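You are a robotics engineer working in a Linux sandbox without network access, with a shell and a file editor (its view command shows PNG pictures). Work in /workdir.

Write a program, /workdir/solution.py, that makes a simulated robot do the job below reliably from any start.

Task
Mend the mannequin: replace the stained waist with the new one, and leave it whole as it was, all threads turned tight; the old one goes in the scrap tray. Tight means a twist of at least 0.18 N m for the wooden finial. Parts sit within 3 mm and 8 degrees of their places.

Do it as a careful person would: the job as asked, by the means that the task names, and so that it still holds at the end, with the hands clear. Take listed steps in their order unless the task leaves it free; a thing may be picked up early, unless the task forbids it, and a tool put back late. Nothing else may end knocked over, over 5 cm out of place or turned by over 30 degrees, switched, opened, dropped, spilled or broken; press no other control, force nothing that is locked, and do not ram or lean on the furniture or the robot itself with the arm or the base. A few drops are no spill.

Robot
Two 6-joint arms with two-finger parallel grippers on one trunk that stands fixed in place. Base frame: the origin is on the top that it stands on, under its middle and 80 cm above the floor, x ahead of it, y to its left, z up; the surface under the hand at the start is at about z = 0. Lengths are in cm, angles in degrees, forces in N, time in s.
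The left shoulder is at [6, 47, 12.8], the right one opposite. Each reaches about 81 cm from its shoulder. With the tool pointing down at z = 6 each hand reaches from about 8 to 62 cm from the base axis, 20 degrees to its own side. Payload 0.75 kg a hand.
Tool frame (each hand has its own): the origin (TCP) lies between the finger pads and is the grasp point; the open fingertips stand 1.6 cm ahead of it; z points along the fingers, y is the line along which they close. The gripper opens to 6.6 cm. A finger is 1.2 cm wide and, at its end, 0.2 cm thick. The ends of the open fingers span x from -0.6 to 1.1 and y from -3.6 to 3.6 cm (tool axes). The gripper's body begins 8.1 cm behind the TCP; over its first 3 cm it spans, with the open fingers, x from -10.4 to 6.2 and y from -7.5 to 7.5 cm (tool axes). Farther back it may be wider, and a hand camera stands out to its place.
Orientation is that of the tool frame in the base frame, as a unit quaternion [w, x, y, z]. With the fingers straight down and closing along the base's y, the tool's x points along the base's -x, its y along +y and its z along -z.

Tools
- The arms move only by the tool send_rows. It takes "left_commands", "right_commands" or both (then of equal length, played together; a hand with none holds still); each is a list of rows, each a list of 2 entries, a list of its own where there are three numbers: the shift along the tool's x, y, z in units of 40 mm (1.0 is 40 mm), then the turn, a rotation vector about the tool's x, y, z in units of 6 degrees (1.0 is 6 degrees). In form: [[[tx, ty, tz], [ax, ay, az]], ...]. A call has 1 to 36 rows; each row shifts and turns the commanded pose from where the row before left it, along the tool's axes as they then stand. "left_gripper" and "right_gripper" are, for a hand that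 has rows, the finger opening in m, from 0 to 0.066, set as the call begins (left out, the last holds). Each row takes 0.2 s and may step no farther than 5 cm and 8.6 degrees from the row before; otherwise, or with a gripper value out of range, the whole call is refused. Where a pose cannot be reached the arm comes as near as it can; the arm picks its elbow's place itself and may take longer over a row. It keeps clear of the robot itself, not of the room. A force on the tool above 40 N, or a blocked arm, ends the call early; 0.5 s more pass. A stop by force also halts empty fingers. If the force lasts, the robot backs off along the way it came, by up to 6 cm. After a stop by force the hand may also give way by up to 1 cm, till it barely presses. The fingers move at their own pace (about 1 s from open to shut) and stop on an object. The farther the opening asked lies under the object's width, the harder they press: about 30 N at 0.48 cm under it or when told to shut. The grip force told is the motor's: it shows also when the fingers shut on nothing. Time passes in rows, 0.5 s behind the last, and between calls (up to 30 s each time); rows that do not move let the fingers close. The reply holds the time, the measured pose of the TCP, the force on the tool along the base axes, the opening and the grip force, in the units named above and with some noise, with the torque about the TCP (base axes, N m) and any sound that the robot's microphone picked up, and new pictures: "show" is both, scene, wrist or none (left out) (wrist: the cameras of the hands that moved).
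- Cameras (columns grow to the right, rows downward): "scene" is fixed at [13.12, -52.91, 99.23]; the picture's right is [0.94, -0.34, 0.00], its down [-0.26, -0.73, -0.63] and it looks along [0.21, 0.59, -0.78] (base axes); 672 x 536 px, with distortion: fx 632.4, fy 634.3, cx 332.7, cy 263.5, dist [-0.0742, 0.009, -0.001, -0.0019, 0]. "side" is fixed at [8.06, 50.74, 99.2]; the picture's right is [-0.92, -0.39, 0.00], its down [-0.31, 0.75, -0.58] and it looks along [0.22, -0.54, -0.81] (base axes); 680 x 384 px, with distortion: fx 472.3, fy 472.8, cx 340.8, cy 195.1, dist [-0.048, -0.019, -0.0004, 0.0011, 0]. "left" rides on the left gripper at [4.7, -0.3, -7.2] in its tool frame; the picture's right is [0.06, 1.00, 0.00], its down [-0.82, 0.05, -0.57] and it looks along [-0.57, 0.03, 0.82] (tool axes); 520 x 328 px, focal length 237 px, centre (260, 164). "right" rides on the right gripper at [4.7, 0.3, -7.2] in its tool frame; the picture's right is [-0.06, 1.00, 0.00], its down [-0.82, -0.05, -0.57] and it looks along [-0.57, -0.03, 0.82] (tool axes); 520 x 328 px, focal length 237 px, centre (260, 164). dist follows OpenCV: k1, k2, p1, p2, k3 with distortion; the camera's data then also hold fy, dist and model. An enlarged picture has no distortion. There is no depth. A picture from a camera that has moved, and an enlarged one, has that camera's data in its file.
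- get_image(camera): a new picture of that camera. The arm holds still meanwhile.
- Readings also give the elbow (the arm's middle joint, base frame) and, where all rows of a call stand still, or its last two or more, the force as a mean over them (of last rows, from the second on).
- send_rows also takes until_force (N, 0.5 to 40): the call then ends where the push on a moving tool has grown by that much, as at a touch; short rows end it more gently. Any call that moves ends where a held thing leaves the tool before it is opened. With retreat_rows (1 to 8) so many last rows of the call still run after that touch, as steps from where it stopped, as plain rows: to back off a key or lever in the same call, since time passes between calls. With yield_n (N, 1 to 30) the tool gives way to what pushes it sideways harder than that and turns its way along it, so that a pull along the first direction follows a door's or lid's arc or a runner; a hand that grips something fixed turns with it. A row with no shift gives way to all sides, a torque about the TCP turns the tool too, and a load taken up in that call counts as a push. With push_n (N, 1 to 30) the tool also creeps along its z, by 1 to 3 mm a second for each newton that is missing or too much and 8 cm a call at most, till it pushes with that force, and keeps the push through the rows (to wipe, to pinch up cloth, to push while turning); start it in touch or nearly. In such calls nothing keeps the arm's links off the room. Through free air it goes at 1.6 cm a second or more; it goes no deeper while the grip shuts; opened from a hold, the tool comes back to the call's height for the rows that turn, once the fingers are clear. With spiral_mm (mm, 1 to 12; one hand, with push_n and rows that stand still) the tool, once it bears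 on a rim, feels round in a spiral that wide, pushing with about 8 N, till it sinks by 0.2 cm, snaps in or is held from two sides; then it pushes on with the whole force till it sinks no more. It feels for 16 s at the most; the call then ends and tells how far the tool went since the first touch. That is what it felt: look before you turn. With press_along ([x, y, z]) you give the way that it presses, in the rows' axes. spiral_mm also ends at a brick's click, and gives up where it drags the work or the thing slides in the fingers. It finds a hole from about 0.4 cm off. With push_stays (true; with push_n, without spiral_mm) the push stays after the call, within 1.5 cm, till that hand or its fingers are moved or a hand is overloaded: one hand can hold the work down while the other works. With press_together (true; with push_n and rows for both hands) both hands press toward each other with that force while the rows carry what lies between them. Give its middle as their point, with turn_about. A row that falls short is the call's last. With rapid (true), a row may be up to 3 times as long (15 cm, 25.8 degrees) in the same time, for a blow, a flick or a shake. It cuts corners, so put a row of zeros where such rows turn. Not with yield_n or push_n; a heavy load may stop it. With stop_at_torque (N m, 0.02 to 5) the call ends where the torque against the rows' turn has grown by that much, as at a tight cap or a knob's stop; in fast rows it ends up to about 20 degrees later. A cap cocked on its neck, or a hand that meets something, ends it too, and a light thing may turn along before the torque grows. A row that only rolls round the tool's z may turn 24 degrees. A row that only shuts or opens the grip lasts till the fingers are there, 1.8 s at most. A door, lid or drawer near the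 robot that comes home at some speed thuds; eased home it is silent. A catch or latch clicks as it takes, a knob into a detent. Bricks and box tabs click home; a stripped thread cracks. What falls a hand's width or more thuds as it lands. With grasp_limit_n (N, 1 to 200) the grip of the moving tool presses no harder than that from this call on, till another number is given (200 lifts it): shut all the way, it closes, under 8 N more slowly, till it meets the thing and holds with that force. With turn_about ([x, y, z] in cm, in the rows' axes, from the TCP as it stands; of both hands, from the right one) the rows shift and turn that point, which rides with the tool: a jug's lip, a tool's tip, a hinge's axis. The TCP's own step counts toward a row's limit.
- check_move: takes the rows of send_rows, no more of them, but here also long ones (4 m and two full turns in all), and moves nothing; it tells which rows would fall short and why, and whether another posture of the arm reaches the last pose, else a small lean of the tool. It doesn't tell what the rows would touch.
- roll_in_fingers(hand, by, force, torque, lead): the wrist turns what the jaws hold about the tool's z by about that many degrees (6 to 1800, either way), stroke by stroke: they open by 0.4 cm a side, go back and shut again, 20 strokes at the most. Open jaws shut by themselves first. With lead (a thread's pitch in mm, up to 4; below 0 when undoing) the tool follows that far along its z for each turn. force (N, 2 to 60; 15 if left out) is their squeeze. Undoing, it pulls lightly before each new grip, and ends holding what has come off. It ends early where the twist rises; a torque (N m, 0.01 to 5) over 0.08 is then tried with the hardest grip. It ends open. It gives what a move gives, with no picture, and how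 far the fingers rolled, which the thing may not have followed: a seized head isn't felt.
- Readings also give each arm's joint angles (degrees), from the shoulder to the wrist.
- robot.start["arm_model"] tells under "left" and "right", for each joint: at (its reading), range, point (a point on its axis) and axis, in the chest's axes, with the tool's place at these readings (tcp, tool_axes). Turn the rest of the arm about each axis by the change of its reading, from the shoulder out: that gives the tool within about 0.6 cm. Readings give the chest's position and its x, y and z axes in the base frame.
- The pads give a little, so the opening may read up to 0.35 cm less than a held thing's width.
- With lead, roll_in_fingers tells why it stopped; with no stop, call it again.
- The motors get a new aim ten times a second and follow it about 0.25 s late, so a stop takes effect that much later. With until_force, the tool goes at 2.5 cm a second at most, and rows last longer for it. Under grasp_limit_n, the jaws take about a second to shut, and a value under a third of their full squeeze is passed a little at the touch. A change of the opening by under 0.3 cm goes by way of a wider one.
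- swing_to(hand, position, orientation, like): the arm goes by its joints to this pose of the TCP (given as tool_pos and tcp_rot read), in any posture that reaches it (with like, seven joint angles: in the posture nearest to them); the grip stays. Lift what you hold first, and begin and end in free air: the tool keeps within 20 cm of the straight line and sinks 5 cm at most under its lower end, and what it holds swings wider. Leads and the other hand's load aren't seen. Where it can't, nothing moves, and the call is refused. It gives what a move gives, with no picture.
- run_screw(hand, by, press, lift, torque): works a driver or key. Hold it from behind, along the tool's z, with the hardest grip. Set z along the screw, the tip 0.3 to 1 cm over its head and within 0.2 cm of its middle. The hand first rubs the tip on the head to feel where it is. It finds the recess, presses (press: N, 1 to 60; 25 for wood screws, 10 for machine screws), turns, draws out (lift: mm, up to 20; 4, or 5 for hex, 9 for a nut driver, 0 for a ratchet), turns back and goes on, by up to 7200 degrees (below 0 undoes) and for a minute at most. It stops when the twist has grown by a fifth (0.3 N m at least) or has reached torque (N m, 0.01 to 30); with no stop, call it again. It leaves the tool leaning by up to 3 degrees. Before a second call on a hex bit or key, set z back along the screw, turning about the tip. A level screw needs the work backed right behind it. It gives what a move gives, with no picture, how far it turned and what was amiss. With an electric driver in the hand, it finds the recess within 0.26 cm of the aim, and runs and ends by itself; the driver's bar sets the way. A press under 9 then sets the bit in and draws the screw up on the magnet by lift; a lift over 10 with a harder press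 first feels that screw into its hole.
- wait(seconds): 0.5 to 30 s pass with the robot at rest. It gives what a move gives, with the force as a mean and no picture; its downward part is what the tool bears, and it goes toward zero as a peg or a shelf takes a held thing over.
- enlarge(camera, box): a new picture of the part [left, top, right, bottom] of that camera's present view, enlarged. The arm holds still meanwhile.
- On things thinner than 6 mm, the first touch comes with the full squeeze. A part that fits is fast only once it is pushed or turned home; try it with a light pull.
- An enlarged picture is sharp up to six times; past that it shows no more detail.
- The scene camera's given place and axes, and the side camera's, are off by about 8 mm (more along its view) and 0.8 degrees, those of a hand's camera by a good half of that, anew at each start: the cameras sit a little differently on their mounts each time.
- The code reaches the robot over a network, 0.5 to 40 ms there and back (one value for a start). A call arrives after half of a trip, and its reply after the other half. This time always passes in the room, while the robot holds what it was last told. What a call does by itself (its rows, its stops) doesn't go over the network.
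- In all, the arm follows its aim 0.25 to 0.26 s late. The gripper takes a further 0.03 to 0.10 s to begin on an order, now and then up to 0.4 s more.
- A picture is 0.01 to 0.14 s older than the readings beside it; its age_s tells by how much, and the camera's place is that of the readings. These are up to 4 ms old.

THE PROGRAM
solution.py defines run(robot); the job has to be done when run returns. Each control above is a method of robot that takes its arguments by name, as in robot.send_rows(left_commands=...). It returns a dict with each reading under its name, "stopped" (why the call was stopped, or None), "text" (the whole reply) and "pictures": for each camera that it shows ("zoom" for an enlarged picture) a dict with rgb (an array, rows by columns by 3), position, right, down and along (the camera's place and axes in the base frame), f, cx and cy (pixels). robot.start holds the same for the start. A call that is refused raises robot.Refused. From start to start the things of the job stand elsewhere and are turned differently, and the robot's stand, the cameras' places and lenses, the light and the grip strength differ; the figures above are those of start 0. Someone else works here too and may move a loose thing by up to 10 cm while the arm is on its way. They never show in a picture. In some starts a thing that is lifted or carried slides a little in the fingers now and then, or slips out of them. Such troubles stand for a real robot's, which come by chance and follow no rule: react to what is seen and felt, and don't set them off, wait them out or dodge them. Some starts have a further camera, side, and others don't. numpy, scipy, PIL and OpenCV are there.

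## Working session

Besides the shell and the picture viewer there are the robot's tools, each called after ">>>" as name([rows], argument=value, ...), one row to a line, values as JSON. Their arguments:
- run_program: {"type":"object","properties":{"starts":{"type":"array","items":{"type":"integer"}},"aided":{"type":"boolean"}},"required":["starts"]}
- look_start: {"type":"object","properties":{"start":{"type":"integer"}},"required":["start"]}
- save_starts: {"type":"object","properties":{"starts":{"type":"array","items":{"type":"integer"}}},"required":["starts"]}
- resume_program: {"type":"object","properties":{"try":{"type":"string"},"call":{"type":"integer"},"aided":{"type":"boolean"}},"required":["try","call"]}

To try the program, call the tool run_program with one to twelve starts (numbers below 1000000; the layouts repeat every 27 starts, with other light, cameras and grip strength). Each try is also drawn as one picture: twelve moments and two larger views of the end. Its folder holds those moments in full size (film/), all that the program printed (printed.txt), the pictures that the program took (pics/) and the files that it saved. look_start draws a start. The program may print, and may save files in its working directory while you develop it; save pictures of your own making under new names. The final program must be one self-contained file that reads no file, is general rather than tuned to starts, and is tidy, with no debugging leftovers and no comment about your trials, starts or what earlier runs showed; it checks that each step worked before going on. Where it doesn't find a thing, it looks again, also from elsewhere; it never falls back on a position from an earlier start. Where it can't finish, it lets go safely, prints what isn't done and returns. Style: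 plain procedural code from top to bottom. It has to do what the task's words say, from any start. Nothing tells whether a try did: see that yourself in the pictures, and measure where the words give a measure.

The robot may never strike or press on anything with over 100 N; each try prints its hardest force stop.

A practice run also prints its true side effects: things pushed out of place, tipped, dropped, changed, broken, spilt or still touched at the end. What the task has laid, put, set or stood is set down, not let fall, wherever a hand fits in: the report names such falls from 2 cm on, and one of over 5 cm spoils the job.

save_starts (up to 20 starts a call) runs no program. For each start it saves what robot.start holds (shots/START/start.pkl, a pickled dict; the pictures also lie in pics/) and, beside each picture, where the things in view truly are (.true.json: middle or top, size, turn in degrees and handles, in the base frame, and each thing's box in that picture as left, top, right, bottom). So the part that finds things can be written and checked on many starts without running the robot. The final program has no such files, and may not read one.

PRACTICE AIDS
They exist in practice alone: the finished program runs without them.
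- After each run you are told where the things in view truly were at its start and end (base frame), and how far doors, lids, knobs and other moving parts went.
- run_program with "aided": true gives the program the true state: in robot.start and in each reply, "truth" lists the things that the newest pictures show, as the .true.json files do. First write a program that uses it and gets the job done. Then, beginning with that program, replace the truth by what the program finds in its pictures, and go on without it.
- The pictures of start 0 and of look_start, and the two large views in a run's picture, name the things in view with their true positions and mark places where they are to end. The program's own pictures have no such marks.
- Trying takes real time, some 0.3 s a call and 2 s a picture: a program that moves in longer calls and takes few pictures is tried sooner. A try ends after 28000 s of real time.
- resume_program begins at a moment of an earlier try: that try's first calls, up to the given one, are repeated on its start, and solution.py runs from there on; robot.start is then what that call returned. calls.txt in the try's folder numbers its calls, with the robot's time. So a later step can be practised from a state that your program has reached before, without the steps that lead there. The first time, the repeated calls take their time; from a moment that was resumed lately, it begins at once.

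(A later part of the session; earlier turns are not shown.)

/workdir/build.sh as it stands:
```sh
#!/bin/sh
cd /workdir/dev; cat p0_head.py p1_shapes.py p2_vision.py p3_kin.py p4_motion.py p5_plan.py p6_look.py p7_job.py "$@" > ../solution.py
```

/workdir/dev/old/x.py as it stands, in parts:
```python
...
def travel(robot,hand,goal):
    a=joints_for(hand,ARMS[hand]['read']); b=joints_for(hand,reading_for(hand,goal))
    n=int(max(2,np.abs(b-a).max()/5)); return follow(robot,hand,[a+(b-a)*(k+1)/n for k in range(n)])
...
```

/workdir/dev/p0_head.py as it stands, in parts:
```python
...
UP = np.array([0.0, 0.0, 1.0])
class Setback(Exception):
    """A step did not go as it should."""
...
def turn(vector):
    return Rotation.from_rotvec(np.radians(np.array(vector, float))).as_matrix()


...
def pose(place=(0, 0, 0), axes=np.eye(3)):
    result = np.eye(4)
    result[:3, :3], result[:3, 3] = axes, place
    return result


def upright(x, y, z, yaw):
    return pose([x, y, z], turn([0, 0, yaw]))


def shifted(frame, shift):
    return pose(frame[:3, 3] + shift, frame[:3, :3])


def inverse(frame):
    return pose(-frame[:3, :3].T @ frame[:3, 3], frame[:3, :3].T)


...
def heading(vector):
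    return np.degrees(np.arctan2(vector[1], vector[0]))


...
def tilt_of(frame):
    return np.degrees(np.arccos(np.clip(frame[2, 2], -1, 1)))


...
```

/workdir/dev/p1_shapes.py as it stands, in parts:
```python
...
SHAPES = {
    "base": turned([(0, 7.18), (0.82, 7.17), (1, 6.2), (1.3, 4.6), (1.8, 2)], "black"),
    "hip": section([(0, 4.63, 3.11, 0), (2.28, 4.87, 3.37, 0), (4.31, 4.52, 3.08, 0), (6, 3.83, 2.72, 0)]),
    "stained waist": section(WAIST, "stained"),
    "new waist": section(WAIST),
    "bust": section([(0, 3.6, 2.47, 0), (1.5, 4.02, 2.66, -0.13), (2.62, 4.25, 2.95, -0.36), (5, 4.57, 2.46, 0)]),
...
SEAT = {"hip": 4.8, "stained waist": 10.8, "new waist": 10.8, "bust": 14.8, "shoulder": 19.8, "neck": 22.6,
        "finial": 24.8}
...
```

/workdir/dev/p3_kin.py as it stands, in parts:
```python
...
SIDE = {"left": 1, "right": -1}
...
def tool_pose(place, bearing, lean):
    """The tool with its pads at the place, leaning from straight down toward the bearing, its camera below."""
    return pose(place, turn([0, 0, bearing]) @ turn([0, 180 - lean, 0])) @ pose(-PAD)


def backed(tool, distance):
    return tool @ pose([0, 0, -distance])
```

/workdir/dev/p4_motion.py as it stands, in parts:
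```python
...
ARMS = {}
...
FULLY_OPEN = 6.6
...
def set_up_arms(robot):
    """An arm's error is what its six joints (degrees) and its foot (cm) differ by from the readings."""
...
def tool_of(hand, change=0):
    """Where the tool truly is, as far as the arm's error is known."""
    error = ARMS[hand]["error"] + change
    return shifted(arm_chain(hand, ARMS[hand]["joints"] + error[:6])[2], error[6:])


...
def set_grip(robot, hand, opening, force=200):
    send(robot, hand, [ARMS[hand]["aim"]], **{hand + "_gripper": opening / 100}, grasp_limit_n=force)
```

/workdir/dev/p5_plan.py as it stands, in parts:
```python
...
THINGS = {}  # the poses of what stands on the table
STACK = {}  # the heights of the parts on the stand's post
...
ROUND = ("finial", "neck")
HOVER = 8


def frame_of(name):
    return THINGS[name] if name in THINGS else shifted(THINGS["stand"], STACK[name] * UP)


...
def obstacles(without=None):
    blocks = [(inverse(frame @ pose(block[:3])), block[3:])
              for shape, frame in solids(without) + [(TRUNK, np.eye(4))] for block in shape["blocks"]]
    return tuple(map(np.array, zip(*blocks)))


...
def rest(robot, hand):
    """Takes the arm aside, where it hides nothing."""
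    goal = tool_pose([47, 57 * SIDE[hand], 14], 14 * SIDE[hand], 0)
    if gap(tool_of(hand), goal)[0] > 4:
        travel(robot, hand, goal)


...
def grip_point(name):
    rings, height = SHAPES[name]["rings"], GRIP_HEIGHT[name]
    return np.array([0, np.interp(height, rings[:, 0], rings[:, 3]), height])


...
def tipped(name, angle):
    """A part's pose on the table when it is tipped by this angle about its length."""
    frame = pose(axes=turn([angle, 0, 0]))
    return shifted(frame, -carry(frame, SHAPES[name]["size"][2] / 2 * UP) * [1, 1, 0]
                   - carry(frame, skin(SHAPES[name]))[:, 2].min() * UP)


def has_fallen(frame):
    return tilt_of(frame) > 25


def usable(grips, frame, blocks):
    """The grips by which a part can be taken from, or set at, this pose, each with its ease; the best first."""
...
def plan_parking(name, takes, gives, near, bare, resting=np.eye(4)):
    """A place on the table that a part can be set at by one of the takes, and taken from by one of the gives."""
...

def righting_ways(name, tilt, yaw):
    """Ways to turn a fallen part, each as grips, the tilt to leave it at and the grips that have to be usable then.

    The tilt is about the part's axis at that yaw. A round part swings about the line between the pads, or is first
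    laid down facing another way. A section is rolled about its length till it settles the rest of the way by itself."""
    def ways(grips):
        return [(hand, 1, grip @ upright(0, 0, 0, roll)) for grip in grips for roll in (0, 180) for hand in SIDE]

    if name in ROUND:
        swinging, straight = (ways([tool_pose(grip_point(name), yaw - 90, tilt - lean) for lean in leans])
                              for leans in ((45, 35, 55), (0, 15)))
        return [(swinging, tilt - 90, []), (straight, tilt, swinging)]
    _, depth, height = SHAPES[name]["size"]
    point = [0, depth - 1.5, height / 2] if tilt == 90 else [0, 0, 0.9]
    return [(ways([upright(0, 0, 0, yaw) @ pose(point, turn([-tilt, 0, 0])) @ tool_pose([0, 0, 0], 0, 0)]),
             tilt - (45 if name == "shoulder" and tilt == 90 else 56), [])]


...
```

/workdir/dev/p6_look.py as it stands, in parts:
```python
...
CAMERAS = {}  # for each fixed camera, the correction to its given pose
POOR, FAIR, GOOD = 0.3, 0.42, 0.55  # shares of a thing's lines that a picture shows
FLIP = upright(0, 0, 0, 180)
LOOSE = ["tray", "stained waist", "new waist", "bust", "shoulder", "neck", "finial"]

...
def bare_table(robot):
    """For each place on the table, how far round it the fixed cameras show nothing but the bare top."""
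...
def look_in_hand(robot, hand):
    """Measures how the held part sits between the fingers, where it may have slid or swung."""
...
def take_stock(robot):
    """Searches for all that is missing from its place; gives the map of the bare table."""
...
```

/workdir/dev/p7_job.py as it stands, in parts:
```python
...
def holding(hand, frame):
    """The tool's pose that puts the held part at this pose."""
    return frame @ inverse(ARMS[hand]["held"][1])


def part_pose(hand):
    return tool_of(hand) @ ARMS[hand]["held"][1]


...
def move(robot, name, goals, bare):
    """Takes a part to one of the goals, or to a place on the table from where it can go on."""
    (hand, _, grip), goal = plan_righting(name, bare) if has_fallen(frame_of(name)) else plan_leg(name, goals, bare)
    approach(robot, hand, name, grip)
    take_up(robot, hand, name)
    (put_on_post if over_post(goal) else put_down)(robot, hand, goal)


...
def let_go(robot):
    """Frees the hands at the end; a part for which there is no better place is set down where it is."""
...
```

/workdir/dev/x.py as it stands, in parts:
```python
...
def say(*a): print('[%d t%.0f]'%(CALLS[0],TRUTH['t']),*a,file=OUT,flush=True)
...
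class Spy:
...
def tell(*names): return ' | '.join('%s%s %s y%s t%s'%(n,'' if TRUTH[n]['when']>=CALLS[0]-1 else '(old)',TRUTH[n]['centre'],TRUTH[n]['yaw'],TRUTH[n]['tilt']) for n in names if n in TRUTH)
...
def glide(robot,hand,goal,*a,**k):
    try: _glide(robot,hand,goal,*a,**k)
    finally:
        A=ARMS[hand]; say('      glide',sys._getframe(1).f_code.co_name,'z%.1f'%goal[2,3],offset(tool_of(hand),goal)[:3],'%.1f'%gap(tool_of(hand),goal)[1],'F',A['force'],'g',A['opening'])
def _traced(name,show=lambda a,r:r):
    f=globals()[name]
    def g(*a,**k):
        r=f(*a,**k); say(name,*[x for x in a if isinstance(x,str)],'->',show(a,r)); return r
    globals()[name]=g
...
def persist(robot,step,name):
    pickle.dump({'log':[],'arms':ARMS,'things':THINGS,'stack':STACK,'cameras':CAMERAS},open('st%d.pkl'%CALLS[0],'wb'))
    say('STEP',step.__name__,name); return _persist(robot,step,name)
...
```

```bash
cd /workdir; python3 - <<'E'
s=open('dev/p5_plan.py').read()
i=s.index('def righting_ways')
s=s[:i]+'''def righting_grips(name, tilt, yaw):
    """For a part tipped about its axis at that yaw: grips to turn it, the tilt to leave it at, and grips to shift it.

    A lying section is rolled about its length till it settles the rest of the way by itself.
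    All else swings by a quarter turn about the line between the pads."""
    if name in ROUND or tilt == 180:
        turning = [tool_pose(grip_point(name), yaw - 90, tilt - lean) for lean in (45, 35, 55)]
        shifting = [tool_pose(grip_point(name), yaw - 90 + aside, tilt - lean)
                    for lean in (0, 25, -25) for aside in ((0, 25, -25) if name in ROUND else (0,))]
        left_at = tilt - 90
    else:
        _, depth, height = SHAPES[name]["size"]
        top = upright(0, 0, 0, yaw) @ pose([0, depth - 1.5, height / 2], turn([-90, 0, 0]))
        turning, shifting = ([top @ tool_pose([0, 0, 0], 0, lean) for lean in leans] for leans in ((0,), (25, -25)))
        left_at = 45 if name == "shoulder" else 34
    turning, shifting = ([(hand, 1, grip @ roll) for grip in grips for roll in (np.eye(4), FLIP) for hand in SIDE]
                         for grips in (turning, shifting))
    return turning, left_at, shifting


def plan_righting(name, bare):
    """The grip and the end pose that turn a fallen part toward upright, or lay it where that can be done."""
    frame, blocks = THINGS[name], obstacles(name)
    if tilt_of(frame) > 145:
        tilt, yaws = 180, range(90, 360, 90 if name in ROUND else 180)
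    else:
        tilt, up = 90, heading(frame[2, :3]) - 90
        yaws = [up if name in ROUND else 180 * round(up / 180)]
    choices = [(yaw, *righting_grips(name, tilt, yaw)) for yaw in yaws]
    plans = [(yaw, turning, left_at, []) for yaw, turning, left_at, _ in choices]
    plans += [(yaw, shifting, tilt_of(frame), turning) for yaw, turning, _, shifting in choices]
    for least in (3, 0):
        for yaw, grips, left_at, gives in plans:
            takes = [way for rating, way in usable(grips, frame, blocks) if rating > least][:4]
            resting = tipped(name, left_at) @ upright(0, 0, 0, -yaw)
            rating, way, goal = plan_parking(name, takes, gives, frame[:3, 3], bare, resting)
            if rating > least:
                return way, goal
    raise Setback("there is no way to stand up the " + name)
'''
open('dev/p5_plan.py','w').write(s)
s=open('dev/p6_look.py').read(); s=s.replace('FLIP = upright(0, 0, 0, 180)\n',''); open('dev/p6_look.py','w').write(s)
s=open('dev/p5_plan.py').read(); s=s.replace('HOVER = 8\n','HOVER = 8\nFLIP = upright(0, 0, 0, 180)\n'); open('dev/p5_plan.py','w').write(s)
E
timeout 570 python3 dev/g1.py 0 12 2>&1 | cut -c1-420
```

```text
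('finial', 90) r45>45/0 r35>55/0 l0>0/90 l45>45/0 r45>45/0 r0>0/90 r45>45/0 l35>55/0 r0>0/90 r45>45/0 l35>55/0 l0>0/90
('neck', 94) r49>45/0 r39>55/0 r49>45/0 r4>4/94 l49>45/0 r49>45/0 l21>21/94 l25>25/94 r4>4/94 l21>21/94 r4>4/94 r49>45/0
('neck', 180) r45>45/90 l45>45/90 l45>45/90 l25>25/180 l25>25/180 l45>45/90 r45>45/90 r45>45/90 l45>45/90 r45>45/90 l35>55/90 r45>45/90
('shoulder', 108) r18>45/45 r18>45/45 r18>45/45 l30>30/108 r18>45/45 FAIL(no way to s @51,-8 up-28) r18>45/45 l30>30/108 r18>45/45 l18>45/45 l30>30/108 r18>45/45
('shoulder', -108) FAIL(no way to s @51,11 up-35) l30>30/108 l30>30/108 l18>45/45 l18>45/45 l18>45/45 r18>45/45 r18>45/45 r18>45/45 r18>45/45 r18>45/45 l30>30/108
('shoulder', 180) r0>0/180 l35>55/90 r45>45/90 r0>0/180 r45>45/90 l25>25/180 l45>45/90 l45>45/90 r45>45/90 r35>55/90 r35>55/90 r35>55/90
('bust', 94) r4>56/34 r25>25/94 r4>56/34 r4>56/34 r4>56/34 r4>56/34 r4>56/34 l4>56/34 r4>56/34 r4>56/34 l4>56/34 l4>56/34
('bust', -94) l4>56/34 l4>56/34 r4>56/34 r4>56/34 l4>56/34 l4>56/34 r4>56/34 r4>56/34 FAIL(no way to s @51,-4 up33) r4>56/34 r4>56/34 r4>56/34
('bust', 180) r45>45/90 r45>45/90 r45>45/90 l35>55/90 l35>55/90 r35>55/90 l25>25/180 r55>35/90 l35>55/90 l35>55/90 r55>35/90 r45>45/90
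('new waist', 94) l4>56/34 r4>56/34 r4>56/34[4s] r4>56/34 l4>56/34 r4>56/34[5s] l4>56/34 r4>56/34[5s] l4>56/34[5s] r4>56/34[5s] l4>56/34 r4>56/34[5s]
('new waist', 180) r35>55/90 l35>55/90 l45>45/90 l45>45/90 l35>55/90 l45>45/90 l35>55/90 l35>55/90 l35>55/90 r45>45/90 l45>45/90 r45>45/90
```

```bash
cd /workdir; cat > dev/e13.py <<'E'

DROP={'finial','neck','shoulder','bust','stained waist'}
_take_up=take_up
def take_up(robot,hand,name):
    _take_up(robot,hand,name)
    if name not in DROP: return
    DROP.discard(name); g=np.random.default_rng(int(abs(THINGS['stand'][0,3])*1000)+len(DROP)); A=ARMS[hand]; F=part_pose(hand)
    if name in('finial','neck') or name=='shoulder' and g.random()<.5:
        a=g.uniform(0,6.3); goal=shifted(F,g.uniform(2,7)*np.array([np.cos(a),np.sin(a),0]))
        glide(robot,hand,holding(hand,goal))
    else:
        rest(robot,hand); bare=bare_table(robot)
        for t in g.permutation([70,-70,85,-85]):
            r,_,goal=plan_parking(name,[(hand,1,inverse(A['held'][1]))],[],F[:3,3],bare,shifted(tipped(name,t),6*UP))
            if r: break
        travel(robot,hand,holding(hand,goal))
    set_grip(robot,hand,FULLY_OPEN); glide(robot,hand,backed(tool_of(hand),4)); set_grip(robot,hand,0,20); say('DROPPED',name,goal[:3,3])
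    look_in_hand(robot,hand)
def stand_up(robot,name):
    for _ in range(6):
        bare=take_stock(robot); say('STATE',tell(name),'believed',frame_of(name)[:3,3],round(tilt_of(frame_of(name))))
        if not has_fallen(frame_of(name)): return
        move(robot,name,[],bare)
    raise Setback('still down')
_traced('plan_righting',lambda a,r:(r[0][0],r[1][:3,3],round(tilt_of(r[1]))))
def _run(robot):
    STACK.update({name: height for name, height in SEAT.items() if name != "new waist"})
    CAMERAS.update({camera: np.eye(4) for camera in ("scene", "side") if camera in robot.start["pictures"]})
    set_up_arms(robot)
    steps=[(survey,'table')]+[(s,n) for n in('finial','neck','shoulder','bust') for s in(take_off,stand_up)]+[(scrap,'stained waist')]
    for step,name in steps:
        t=persist(robot,step,name)
        if t: print('GAVE UP',step.__name__,name,t); let_go(robot); return
    print('all stood up')
E
./build.sh x.py e13.py
```

```text
(no output)
```

>>> run_program(starts=[125,130,131,132,133,134], aided=true)

```text
start 125: the program ran to its end; ended at 906 s after 454 calls; force stops 0; side effects: none; picture: runs/023_start125/film.png
truly, at the start (base frame, cm): mannequin stand middle [32.0, -4.0, 13.0], turned -90.0 degrees; hip section middle [32.0, -4.0, 7.8], turned -90.0 degrees; waist middle [38.9, -22.5, 2.9], turned -67.0 degrees; bust section middle [31.8, -4.0, 17.3], turned -90.0 degrees; shoulder section middle [32.0, -4.0, 21.2], turned -90.0 degrees; neck section middle [32.0, -4.0, 23.7], turned -90.0 degrees; wooden finial middle [32.0, -4.0, 26.5], turned -90.0 degrees; stained waist middle [32.0, -4.0, 12.8], turned -90.0 degrees; scrap tray top [36.9, 17.9, 0.4], turned -89.0 degrees; yellow tailor chalk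 middle [37.6, -56.2, 0.4], turned -70.0 degrees; green tape measure middle [25.6, -61.0, 0.2], its own corners [[21.7, -54.7, 0.0], [27.1, -51.8, 0.0], [25.3, -52.3, 0.0], [19.9, -55.3, 0.0]], 97% lying open; curved ruler middle [47.7, 42.6, 0.1], turned -97.0 degrees; pattern weight middle [38.0, -68.0, 2.0], turned -90.0 degrees; spare part board middle [37.1, -24.4, 0.7], turned -89.0 degrees; scrap tray middle [36.9, 17.9, 1.5], turned -89.0 degrees; pattern weight middle [40.0, -76.5, 2.0], turned -90.0 degrees
truly, at the end (base frame, cm): mannequin stand middle [32.0, -4.0, 13.0], turned -90.0 degrees; hip section middle [32.0, -4.0, 7.8], turned -90.0 degrees; waist middle [38.9, -22.5, 2.9], turned -67.0 degrees; bust section middle [49.7, 1.4, 2.5], turned -44.0 degrees; shoulder section middle [20.0, -21.6, 1.4], turned -43.0 degrees; neck section middle [51.0, -10.3, 1.1], turned -41.0 degrees; wooden finial middle [19.6, 16.5, 1.7], turned 92.0 degrees; stained waist middle [38.3, 18.1, 2.4], turned 175.0 degrees; scrap tray top [38.1, 18.0, 0.4], turned -95.0 degrees; yellow tailor chalk middle [37.6, -56.2, 0.4], turned -70.0 degrees; pattern weight middle [38.0, -68.0, 2.0], turned -90.0 degrees; curved ruler middle [47.7, 42.6, 0.1], turned -97.0 degrees; pattern weight middle [51.0, -75.0, 2.0], turned -90.0 degrees; pattern weight middle [40.0, -76.5, 2.0], turned -90.0 degrees; green tape measure middle [25.6, -61.0, 0.2], its own corners [[21.7, -54.7, 0.0], [27.1, -51.8, 0.0], [25.3, -52.3, 0.0], [19.9, -55.3, 0.0]], 97% lying open; spare part board middle [37.1, -24.4, 0.7], turned -89.0 degrees
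all stood up
5 | setbacks: | the finial is not in the hand | the neck is not in the hand | the shoulder is not in the hand | the bust is not in the hand | the stained waist is not in the hand

start 130: the program ran to its end; ended at 1160 s after 602 calls; force stops 0; side effects: none; picture: runs/023_start130/film.png
truly, at the start (base frame, cm): mannequin stand middle [24.4, -3.6, 13.0], turned -92.0 degrees; hip section middle [24.4, -3.6, 7.8], turned -92.0 degrees; waist middle [39.2, -5.3, 2.0], turned -90.0 degrees; bust section middle [24.1, -3.6, 17.3], turned -92.0 degrees; shoulder section middle [24.4, -3.6, 21.2], turned -92.0 degrees; neck section middle [24.4, -3.6, 23.7], turned -92.0 degrees; wooden finial middle [24.4, -3.6, 26.5], turned -92.0 degrees; stained waist middle [24.4, -3.6, 12.8], turned -92.0 degrees; scrap tray top [36.0, 18.0, 0.4], turned -90.0 degrees; yellow tailor chalk middle [37.6, -56.2, 0.4], turned -70.0 degrees; green tape measure middle [25.6, -61.0, 0.2], its own corners [[21.7, -54.7, 0.0], [27.1, -51.8, 0.0], [25.3, -52.3, 0.0], [19.9, -55.3, 0.0]], 97% lying open; curved ruler middle [47.7, 42.6, 0.1], turned -97.0 degrees; pattern weight middle [38.0, -68.0, 2.0], turned -90.0 degrees; spare part board middle [35.8, -24.4, 0.7], turned -81.0 degrees; scrap tray middle [36.0, 18.0, 1.5], turned -90.0 degrees; pattern weight middle [40.0, -76.5, 2.0], turned -90.0 degrees
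truly, at the end (base frame, cm): mannequin stand middle [24.4, -3.6, 13.0], turned -92.0 degrees; hip section middle [24.4, -3.6, 7.8], turned -92.0 degrees; waist middle [39.2, -5.3, 2.0], turned -90.0 degrees; bust section middle [49.2, -29.8, 2.5], turned 61.0 degrees; shoulder section middle [20.6, -24.8, 1.4], turned -86.0 degrees; neck section middle [51.1, -10.4, 1.1], turned -6.0 degrees; wooden finial middle [20.1, 23.4, 1.7], turned 119.0 degrees; stained waist middle [54.3, 2.3, 2.0], turned -87.0 degrees; scrap tray top [36.0, 18.0, 0.4], turned -90.0 degrees; yellow tailor chalk middle [37.6, -56.2, 0.4], turned -70.0 degrees; pattern weight middle [38.0, -68.0, 2.0], turned -90.0 degrees; curved ruler middle [47.7, 42.6, 0.1], turned -97.0 degrees; pattern weight middle [51.0, -75.0, 2.0], turned -90.0 degrees; pattern weight middle [40.0, -76.5, 2.0], turned -90.0 degrees; green tape measure middle [25.6, -61.0, 0.2], its own corners [[21.7, -54.7, 0.0], [27.1, -51.8, 0.0], [25.3, -52.3, 0.0], [19.9, -55.3, 0.0]], 97% lying open; spare part board middle [35.8, -24.4, 0.7], turned -81.0 degrees
GAVE UP scrap stained waist there is no way to move the stained waist
10 | setbacks: | the finial is not in the hand | the neck is not in the hand | the shoulder is not in the hand | the bust is not in the hand | the stained waist is not in the hand | there is no way to move the stained waist

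start 131: the program ran to its end; ended at 774 s after 368 calls; force stops 0; side effects: none; picture: runs/023_start131/film.png
truly, at the start (base frame, cm): mannequin stand middle [32.0, 1.0, 13.0], turned -90.0 degrees; hip section middle [32.0, 1.0, 7.8], turned -90.0 degrees; waist middle [22.0, -17.0, 2.0], turned 168.0 degrees; bust section middle [31.8, 1.0, 17.3], turned -90.0 degrees; shoulder section middle [32.0, 1.0, 21.2], turned -90.0 degrees; neck section middle [32.0, 1.0, 23.7], turned -90.0 degrees; wooden finial middle [32.0, 1.0, 26.5], turned -90.0 degrees; stained waist middle [32.0, 1.0, 12.8], turned -90.0 degrees; scrap tray top [36.0, 23.0, 0.4], turned -90.0 degrees; yellow tailor chalk middle [37.6, -51.2, 0.4], turned -70.0 degrees; green tape measure middle [25.6, -56.0, 0.2], its own corners [[21.7, -49.7, 0.0], [27.1, -46.8, 0.0], [25.3, -47.3, 0.0], [19.9, -50.3, 0.0]], 97% lying open; curved ruler middle [47.7, 47.6, 0.1], turned -97.0 degrees; pattern weight middle [38.0, -63.0, 2.0], turned -90.0 degrees; scrap tray middle [36.0, 23.0, 1.5], turned -90.0 degrees; pattern weight middle [40.0, -71.5, 2.0], turned -90.0 degrees; spare part board middle [37.2, -19.1, 0.7], turned -89.0 degrees
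truly, at the end (base frame, cm): mannequin stand middle [32.0, 1.0, 13.0], turned -90.0 degrees; hip section middle [32.0, 1.0, 7.8], turned -90.0 degrees; waist middle [22.0, -17.0, 2.0], turned 168.0 degrees; bust section middle [31.7, 1.0, 17.3], turned -90.0 degrees; shoulder section middle [46.1, -4.7, 2.0], turned 159.0 degrees; neck section middle [17.2, -7.5, 1.1], turned -72.0 degrees; wooden finial middle [48.9, 1.7, 1.7], turned -38.0 degrees; stained waist middle [32.0, 1.0, 12.8], turned -90.0 degrees; scrap tray top [36.0, 23.0, 0.4], turned -90.0 degrees; pattern weight middle [38.0, -63.0, 2.0], turned -90.0 degrees; curved ruler middle [47.7, 47.6, 0.1], turned -97.0 degrees; pattern weight middle [51.0, -70.0, 2.0], turned -90.0 degrees; yellow tailor chalk middle [37.6, -51.2, 0.4], turned -70.0 degrees; pattern weight middle [40.0, -71.5, 2.0], turned -90.0 degrees; green tape measure middle [25.6, -56.0, 0.2], its own corners [[21.7, -49.7, 0.0], [27.1, -46.8, 0.0], [25.3, -47.3, 0.0], [19.9, -50.3, 0.0]], 97% lying open; scrap tray middle [36.0, 23.0, 1.5], turned -90.0 degrees
GAVE UP stand_up shoulder there is no way to stand up the shoulder
9 | setbacks: | the arm was stopped: out of reach | the neck is not in the hand | the shoulder is not in the hand | there is no way to stand up the shoulder

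start 132: the program ran to its end; ended at 541 s after 220 calls; force stops 0; side effects: none; picture: runs/023_start132/film.png
truly, at the start (base frame, cm): mannequin stand middle [32.0, -4.0, 13.0], turned -90.0 degrees; hip section middle [32.0, -4.0, 7.8], turned -90.0 degrees; waist middle [22.9, -17.3, 2.0], turned -161.0 degrees; bust section middle [31.8, -4.0, 17.3], turned -90.0 degrees; shoulder section middle [32.0, -4.0, 21.2], turned -90.0 degrees; neck section middle [32.0, -4.0, 23.7], turned -90.0 degrees; wooden finial middle [32.0, -4.0, 26.5], turned -90.0 degrees; stained waist middle [32.0, -4.0, 12.8], turned -90.0 degrees; scrap tray top [36.0, 18.0, 0.4], turned -90.0 degrees; yellow tailor chalk middle [37.6, -56.2, 0.4], turned -70.0 degrees; green tape measure middle [25.6, -61.0, 0.2], its own corners [[21.7, -54.7, 0.0], [27.1, -51.8, 0.0], [25.3, -52.3, 0.0], [19.9, -55.3, 0.0]], 97% lying open; curved ruler middle [47.7, 42.6, 0.1], turned -97.0 degrees; pattern weight middle [38.0, -68.0, 2.0], turned -90.0 degrees; spare part board middle [36.0, -25.0, 0.7], turned -90.0 degrees; scrap tray middle [36.0, 18.0, 1.5], turned -90.0 degrees; pattern weight middle [40.0, -76.5, 2.0], turned -90.0 degrees
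truly, at the end (base frame, cm): mannequin stand middle [32.0, -4.0, 13.0], turned -90.0 degrees; hip section middle [32.0, -4.0, 7.8], turned -90.0 degrees; waist middle [22.9, -17.3, 2.0], turned -161.0 degrees; bust section middle [31.8, -4.0, 17.3], turned -90.0 degrees; shoulder section middle [32.0, -4.0, 21.2], turned -90.0 degrees; neck section middle [32.0, -4.0, 23.7], turned -89.0 degrees; wooden finial middle [17.6, 13.7, 1.3], turned -72.0 degrees; stained waist middle [32.0, -4.0, 12.8], turned -90.0 degrees; scrap tray top [36.0, 18.0, 0.4], turned -90.0 degrees; yellow tailor chalk middle [37.6, -56.2, 0.4], turned -70.0 degrees; pattern weight middle [38.0, -68.0, 2.0], turned -90.0 degrees; curved ruler middle [47.7, 42.6, 0.1], turned -97.0 degrees; pattern weight middle [51.0, -75.0, 2.0], turned -90.0 degrees; pattern weight middle [40.0, -76.5, 2.0], turned -90.0 degrees; green tape measure middle [25.6, -61.0, 0.2], its own corners [[21.7, -54.7, 0.0], [27.1, -51.8, 0.0], [25.3, -52.3, 0.0], [19.9, -55.3, 0.0]], 97% lying open; spare part board middle [36.0, -25.0, 0.7], turned -90.0 degrees
GAVE UP take_off finial the finial is not in the hand
8 | setbacks: | the arm was stopped: out of reach | the finial is not in the hand

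start 133: the program ran to its end; ended at 618 s after 265 calls; force stops 0; side effects: none; picture: runs/023_start133/film.png
truly, at the start (base frame, cm): mannequin stand middle [22.7, 7.8, 13.0], turned -90.0 degrees; hip section middle [22.7, 7.8, 7.8], turned -90.0 degrees; waist middle [46.8, -3.6, 2.0], turned 168.0 degrees; bust section middle [22.4, 7.8, 17.3], turned -90.0 degrees; shoulder section middle [22.7, 7.8, 21.2], turned -90.0 degrees; neck section middle [22.7, 7.8, 23.7], turned -90.0 degrees; wooden finial middle [22.7, 7.8, 26.5], turned -90.0 degrees; stained waist middle [22.7, 7.8, 12.8], turned -90.0 degrees; scrap tray top [36.0, 28.0, 0.4], turned -90.0 degrees; green tape measure middle [25.6, -51.0, 0.2], its own corners [[21.7, -44.7, 0.0], [27.1, -41.8, 0.0], [25.3, -42.3, 0.0], [19.9, -45.3, 0.0]], 97% lying open; yellow tailor chalk middle [37.6, -46.2, 0.4], turned -70.0 degrees; pattern weight middle [38.0, -58.0, 2.0], turned -90.0 degrees; curved ruler middle [47.7, 52.6, 0.1], turned -97.0 degrees; scrap tray middle [36.0, 28.0, 1.5], turned -90.0 degrees; pattern weight middle [40.0, -66.5, 2.0], turned -90.0 degrees; pattern weight middle [51.0, -65.0, 2.0], turned -90.0 degrees
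truly, at the end (base frame, cm): mannequin stand middle [22.7, 7.8, 13.0], turned -90.0 degrees; hip section middle [22.7, 7.8, 7.8], turned -90.0 degrees; waist middle [46.8, -3.6, 2.0], turned 168.0 degrees; bust section middle [22.4, 7.8, 17.3], turned -90.0 degrees; shoulder section middle [22.7, 7.8, 21.2], turned -90.0 degrees; neck section middle [22.7, 7.8, 23.7], turned -90.0 degrees; wooden finial middle [55.8, 19.3, 1.2], turned 177.0 degrees; stained waist middle [22.7, 7.8, 12.8], turned -90.0 degrees; scrap tray top [36.0, 28.0, 0.4], turned -90.0 degrees; curved ruler middle [47.7, 52.6, 0.1], turned -97.0 degrees; pattern weight middle [51.0, -65.0, 2.0], turned -90.0 degrees; pattern weight middle [38.0, -58.0, 2.0], turned -90.0 degrees; pattern weight middle [40.0, -66.5, 2.0], turned -90.0 degrees; yellow tailor chalk middle [37.6, -46.2, 0.4], turned -70.0 degrees; green tape measure middle [25.6, -51.0, 0.2], its own corners [[21.7, -44.7, 0.0], [27.1, -41.8, 0.0], [25.3, -42.3, 0.0], [19.9, -45.3, 0.0]], 97% lying open; scrap tray middle [36.0, 28.0, 1.5], turned -90.0 degrees
GAVE UP stand_up finial there is no way to stand up the finial
7 | setbacks: | the finial is not in the hand | there is no way to stand up the finial

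start 134: the program ran to its end; ended at 691 s after 294 calls; force stops 0; side effects: none; picture: runs/023_start134/film.png
truly, at the start (base frame, cm): mannequin stand middle [23.9, 3.7, 13.0], turned -92.0 degrees; hip section middle [23.9, 3.7, 7.8], turned -92.0 degrees; waist middle [38.8, 8.6, 2.0], turned -68.0 degrees; bust section middle [23.6, 3.7, 17.3], turned -92.0 degrees; shoulder section middle [23.9, 3.7, 21.2], turned -92.0 degrees; neck section middle [23.9, 3.7, 23.7], turned -92.0 degrees; wooden finial middle [23.9, 3.7, 26.5], turned -92.0 degrees; stained waist middle [23.9, 3.7, 12.8], turned -92.0 degrees; scrap tray top [36.0, 28.0, 0.4], turned -90.0 degrees; green tape measure middle [25.6, -51.0, 0.2], its own corners [[21.7, -44.7, 0.0], [27.1, -41.8, 0.0], [25.3, -42.3, 0.0], [19.9, -45.3, 0.0]], 97% lying open; yellow tailor chalk middle [37.6, -46.2, 0.4], turned -70.0 degrees; pattern weight middle [38.0, -58.0, 2.0], turned -90.0 degrees; pattern weight middle [40.0, -66.5, 2.0], turned -90.0 degrees; scrap tray middle [36.0, 28.0, 1.5], turned -90.0 degrees; pattern weight middle [51.0, -65.0, 2.0], turned -90.0 degrees
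truly, at the end (base frame, cm): mannequin stand middle [23.9, 3.7, 13.0], turned -92.0 degrees; hip section middle [23.9, 3.7, 7.8], turned -92.0 degrees; waist middle [38.8, 8.6, 2.0], turned -68.0 degrees; bust section middle [23.6, 3.7, 17.3], turned -92.0 degrees; shoulder section middle [23.9, 3.7, 21.2], turned -92.0 degrees; neck section middle [23.9, 3.7, 23.7], turned -92.0 degrees; wooden finial middle [32.6, 12.9, 1.7], turned 165.0 degrees; stained waist middle [23.9, 3.7, 12.8], turned -92.0 degrees; scrap tray top [36.0, 28.0, 0.4], turned -90.0 degrees; curved ruler middle [47.7, 52.6, 0.1], turned -97.0 degrees; pattern weight middle [51.0, -65.0, 2.0], turned -90.0 degrees; pattern weight middle [38.0, -58.0, 2.0], turned -90.0 degrees; pattern weight middle [40.0, -66.5, 2.0], turned -90.0 degrees; yellow tailor chalk middle [37.6, -46.2, 0.4], turned -70.0 degrees; green tape measure middle [25.6, -51.0, 0.2], its own corners [[21.7, -44.7, 0.0], [27.1, -41.8, 0.0], [25.3, -42.3, 0.0], [19.9, -45.3, 0.0]], 97% lying open; scrap tray middle [36.0, 28.0, 1.5], turned -90.0 degrees
GAVE UP take_off finial a pose is out of reach
6 | setbacks: | the finial is not in the hand | a pose is out of reach
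```

```bash
cd /workdir; for k in 132 133 134 131; do echo == $k; grep -E "SETBACK|DROPPED|STATE|plan_righting|STOPPED| find [a-z]+ ->" runs/023_start$k/log.txt | grep -v "find stand\|find tray" | cut -c1-250 | awk '!s[substr($0,index($0,"]"),70)]++' | head -16; done
```

```text
== 132
[146 t366] SETBACK the arm was stopped: out of reach ['take_off', 'unscrew', 'take_up', 'glide', 'glide', 'expect_free']
[153 t383] SETBACK the finial is not in the hand ['free_hands', 'put_aside', 'put_down', 'look_in_hand']
[188 t481] SETBACK the finial is not in the hand ['let_go', 'free_hands', 'put_aside', 'put_down', 'look_in_hand']
== 133
[140 t348] DROPPED finial [28.91  8.61 28.45]
[141 t348] SETBACK the finial is not in the hand ['take_off', 'unscrew', 'take_up', 'look_in_hand']
[165 t396] find finial -> (array([57.05, 20.83,  2.1 ]), -48, 'finial [55.8, 19.3, 1.2] y177.0 t110')
[167 t396] STATE finial [55.8, 19.3, 1.2] y177.0 t110 believed [57.05 20.83  2.1 ] 96
[167 t396] SETBACK there is no way to stand up the finial ['stand_up', 'move', 'plan_righting']
== 134
[139 t346] DROPPED finial [27.21  8.24 28.53]
[140 t346] SETBACK the finial is not in the hand ['take_off', 'unscrew', 'take_up', 'look_in_hand']
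[171 t418] SETBACK a pose is out of reach ['take_stock', 'find', 'travel']
== 131
[137 t331] SETBACK the arm was stopped: out of reach ['take_off', 'unscrew', 'take_up', 'glide', 'glide', 'expect_free']
[181 t414] STATE finial [48.9, 1.7, 1.7] y-38.0 t0 believed [50.22  3.76 -0.49] 0
[199 t442] DROPPED neck [28.95  0.23 28.56]
[200 t442] SETBACK the neck is not in the hand ['take_off', 'move', 'take_up', 'look_in_hand']
[224 t488] find neck -> (array([18.33, -5.35,  0.11]), -72, 'neck [17.2, -7.5, 1.1] y-72.0 t0')
[226 t488] STATE neck [17.2, -7.5, 1.1] y-72.0 t0 believed [18.33 -5.35  0.11] 0
[243 t521] DROPPED shoulder [39.05  0.96 28.6 ]
[244 t521] SETBACK the shoulder is not in the hand ['take_off', 'move', 'take_up', 'look_in_hand']
[268 t565] find shoulder -> (array([46.81, -3.6 ,  2.42]), 160, 'shoulder [46.1, -4.7, 2.0] y159.0 t108')
[270 t565] STATE shoulder [46.1, -4.7, 2.0] y159.0 t108 believed [46.81 -3.6   2.42] 107
[270 t565] SETBACK there is no way to stand up the shoulder ['stand_up', 'move', 'plan_righting']
```

```bash
cd /workdir; for k in 125 130; do echo == $k; grep -E "DROPPED|STATE|plan_righting|STOPPED" runs/023_start$k/log.txt | cut -c1-170; done
```

```text
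== 125
[140 t346] DROPPED finial [29.74 -2.55 28.44]
[167 t393] STATE finial [25.6, 12.9, 1.2] y126.0 t117 believed [27.71 12.91  1.44] 84
[167 t393] plan_righting finial -> ('left', array([20., 16.,  0.]), 0)
[200 t450] STATE finial [19.6, 16.5, 1.7] y92.0 t0 believed [19.87 15.81 -0.22] 0
[218 t478] DROPPED neck [34.42 -7.5  28.41]
[248 t538] STATE neck [51.0, -10.3, 1.1] y-41.0 t0 believed [ 51.72 -10.68   0.36] 0
[268 t573] DROPPED shoulder [ 22.7  -23.21   8.46]
[311 t658] STATE shoulder [20.0, -21.6, 1.4] y-43.0 t0 believed [ 20.48 -21.9    0.  ] 0
[333 t697] DROPPED bust [48.83 -0.03  8.32]
[361 t743] STATE bust [49.7, 1.4, 2.5] y-44.0 t0 believed [50.72  1.11  0.  ] 0
[388 t795] DROPPED stained waist [22.   31.88  8.56]
== 130
[136 t349] DROPPED finial [18.68  2.47 28.5 ]
[163 t398] STATE finial [9.8, 22.9, 1.5] y108.0 t86 believed [ 9.92 24.14  1.45] 87
[163 t398] plan_righting finial -> ('left', array([18., 24.,  0.]), 0)
[196 t454] STATE finial [20.1, 23.4, 1.7] y119.0 t0 believed [17.81 23.82 -0.14] 0
[214 t483] DROPPED neck [28.18  0.74 28.42]
[241 t530] STATE neck [48.5, 7.6, 1.5] y135.0 t94 believed [47.96  9.17  1.86] 94
[241 t530] plan_righting neck -> ('left', array([50.55,  2.95,  1.6 ]), 94)
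[283 t589] STATE neck [51.6, 0.8, 1.5] y150.0 t94 believed [50.95  2.56  1.8 ] 94
[283 t589] plan_righting neck -> ('right', array([ 50., -10.,   0.]), 0)
[316 t646] STATE neck [51.1, -10.4, 1.1] y-6.0 t0 believed [50.03 -9.9  -0.09] 0
[337 t682] DROPPED shoulder [ 20.68 -24.     8.32]
[365 t729] STATE shoulder [20.6, -24.8, 1.4] y-86.0 t0 believed [ 19.46 -24.22   0.  ] 0
[388 t777] DROPPED bust [ 50.03 -22.83   8.32]
[422 t830] STATE bust [54.9, -21.8, 2.7] y91.0 t77 believed [ 51.67 -21.25   2.41] 77
[422 t830] plan_righting bust -> ('right', array([ 48.79, -29.3 ,   1.38]), 34)
[460 t897] STATE bust [49.2, -29.8, 2.5] y61.0 t0 believed [ 48.   -28.88   0.  ] 0
[485 t946] DROPPED stained waist [51.63  4.94  8.56]
```

```bash
cd /workdir && ls && ls dev && wc -l dev/p*.py && cat build.sh
```

```text
build.sh
dev
mont.py
pics
runs
shots
solution.py
start0
v
a5.py
a6.py
a7.py
a8.py
b1.py
b2.py
b3.py
b4.py
ba.py
c1.py
c2.py
c3.py
c4.py
c5.py
c6.py
c7.py
c8.py
c9.py
d1.py
d2.py
d3.py
e10.py
e11.py
e12.py
e13.py
e8.py
e9.py
f1.py
f2.py
fing.py
g1.py
mock.py
off.py
old
p0_head.py
p1_shapes.py
p2_vision.py
p3_kin.py
p4_motion.py
p5_plan.py
p6_look.py
p7_job.py
probe.py
r1.py
st.py
state.py
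t2.py
t3.py
t4.py
tight.py
vis.py
x.py
   92 dev/p0_head.py
   99 dev/p1_shapes.py
  371 dev/p2_vision.py
   47 dev/p3_kin.py
  107 dev/p4_motion.py
  311 dev/p5_plan.py
  323 dev/p6_look.py
  399 dev/p7_job.py
   22 dev/probe.py
 1771 total
#!/bin/sh
cd /workdir/dev; cat p0_head.py p1_shapes.py p2_vision.py p3_kin.py p4_motion.py p5_plan.py p6_look.py p7_job.py "$@" > ../solution.py
```

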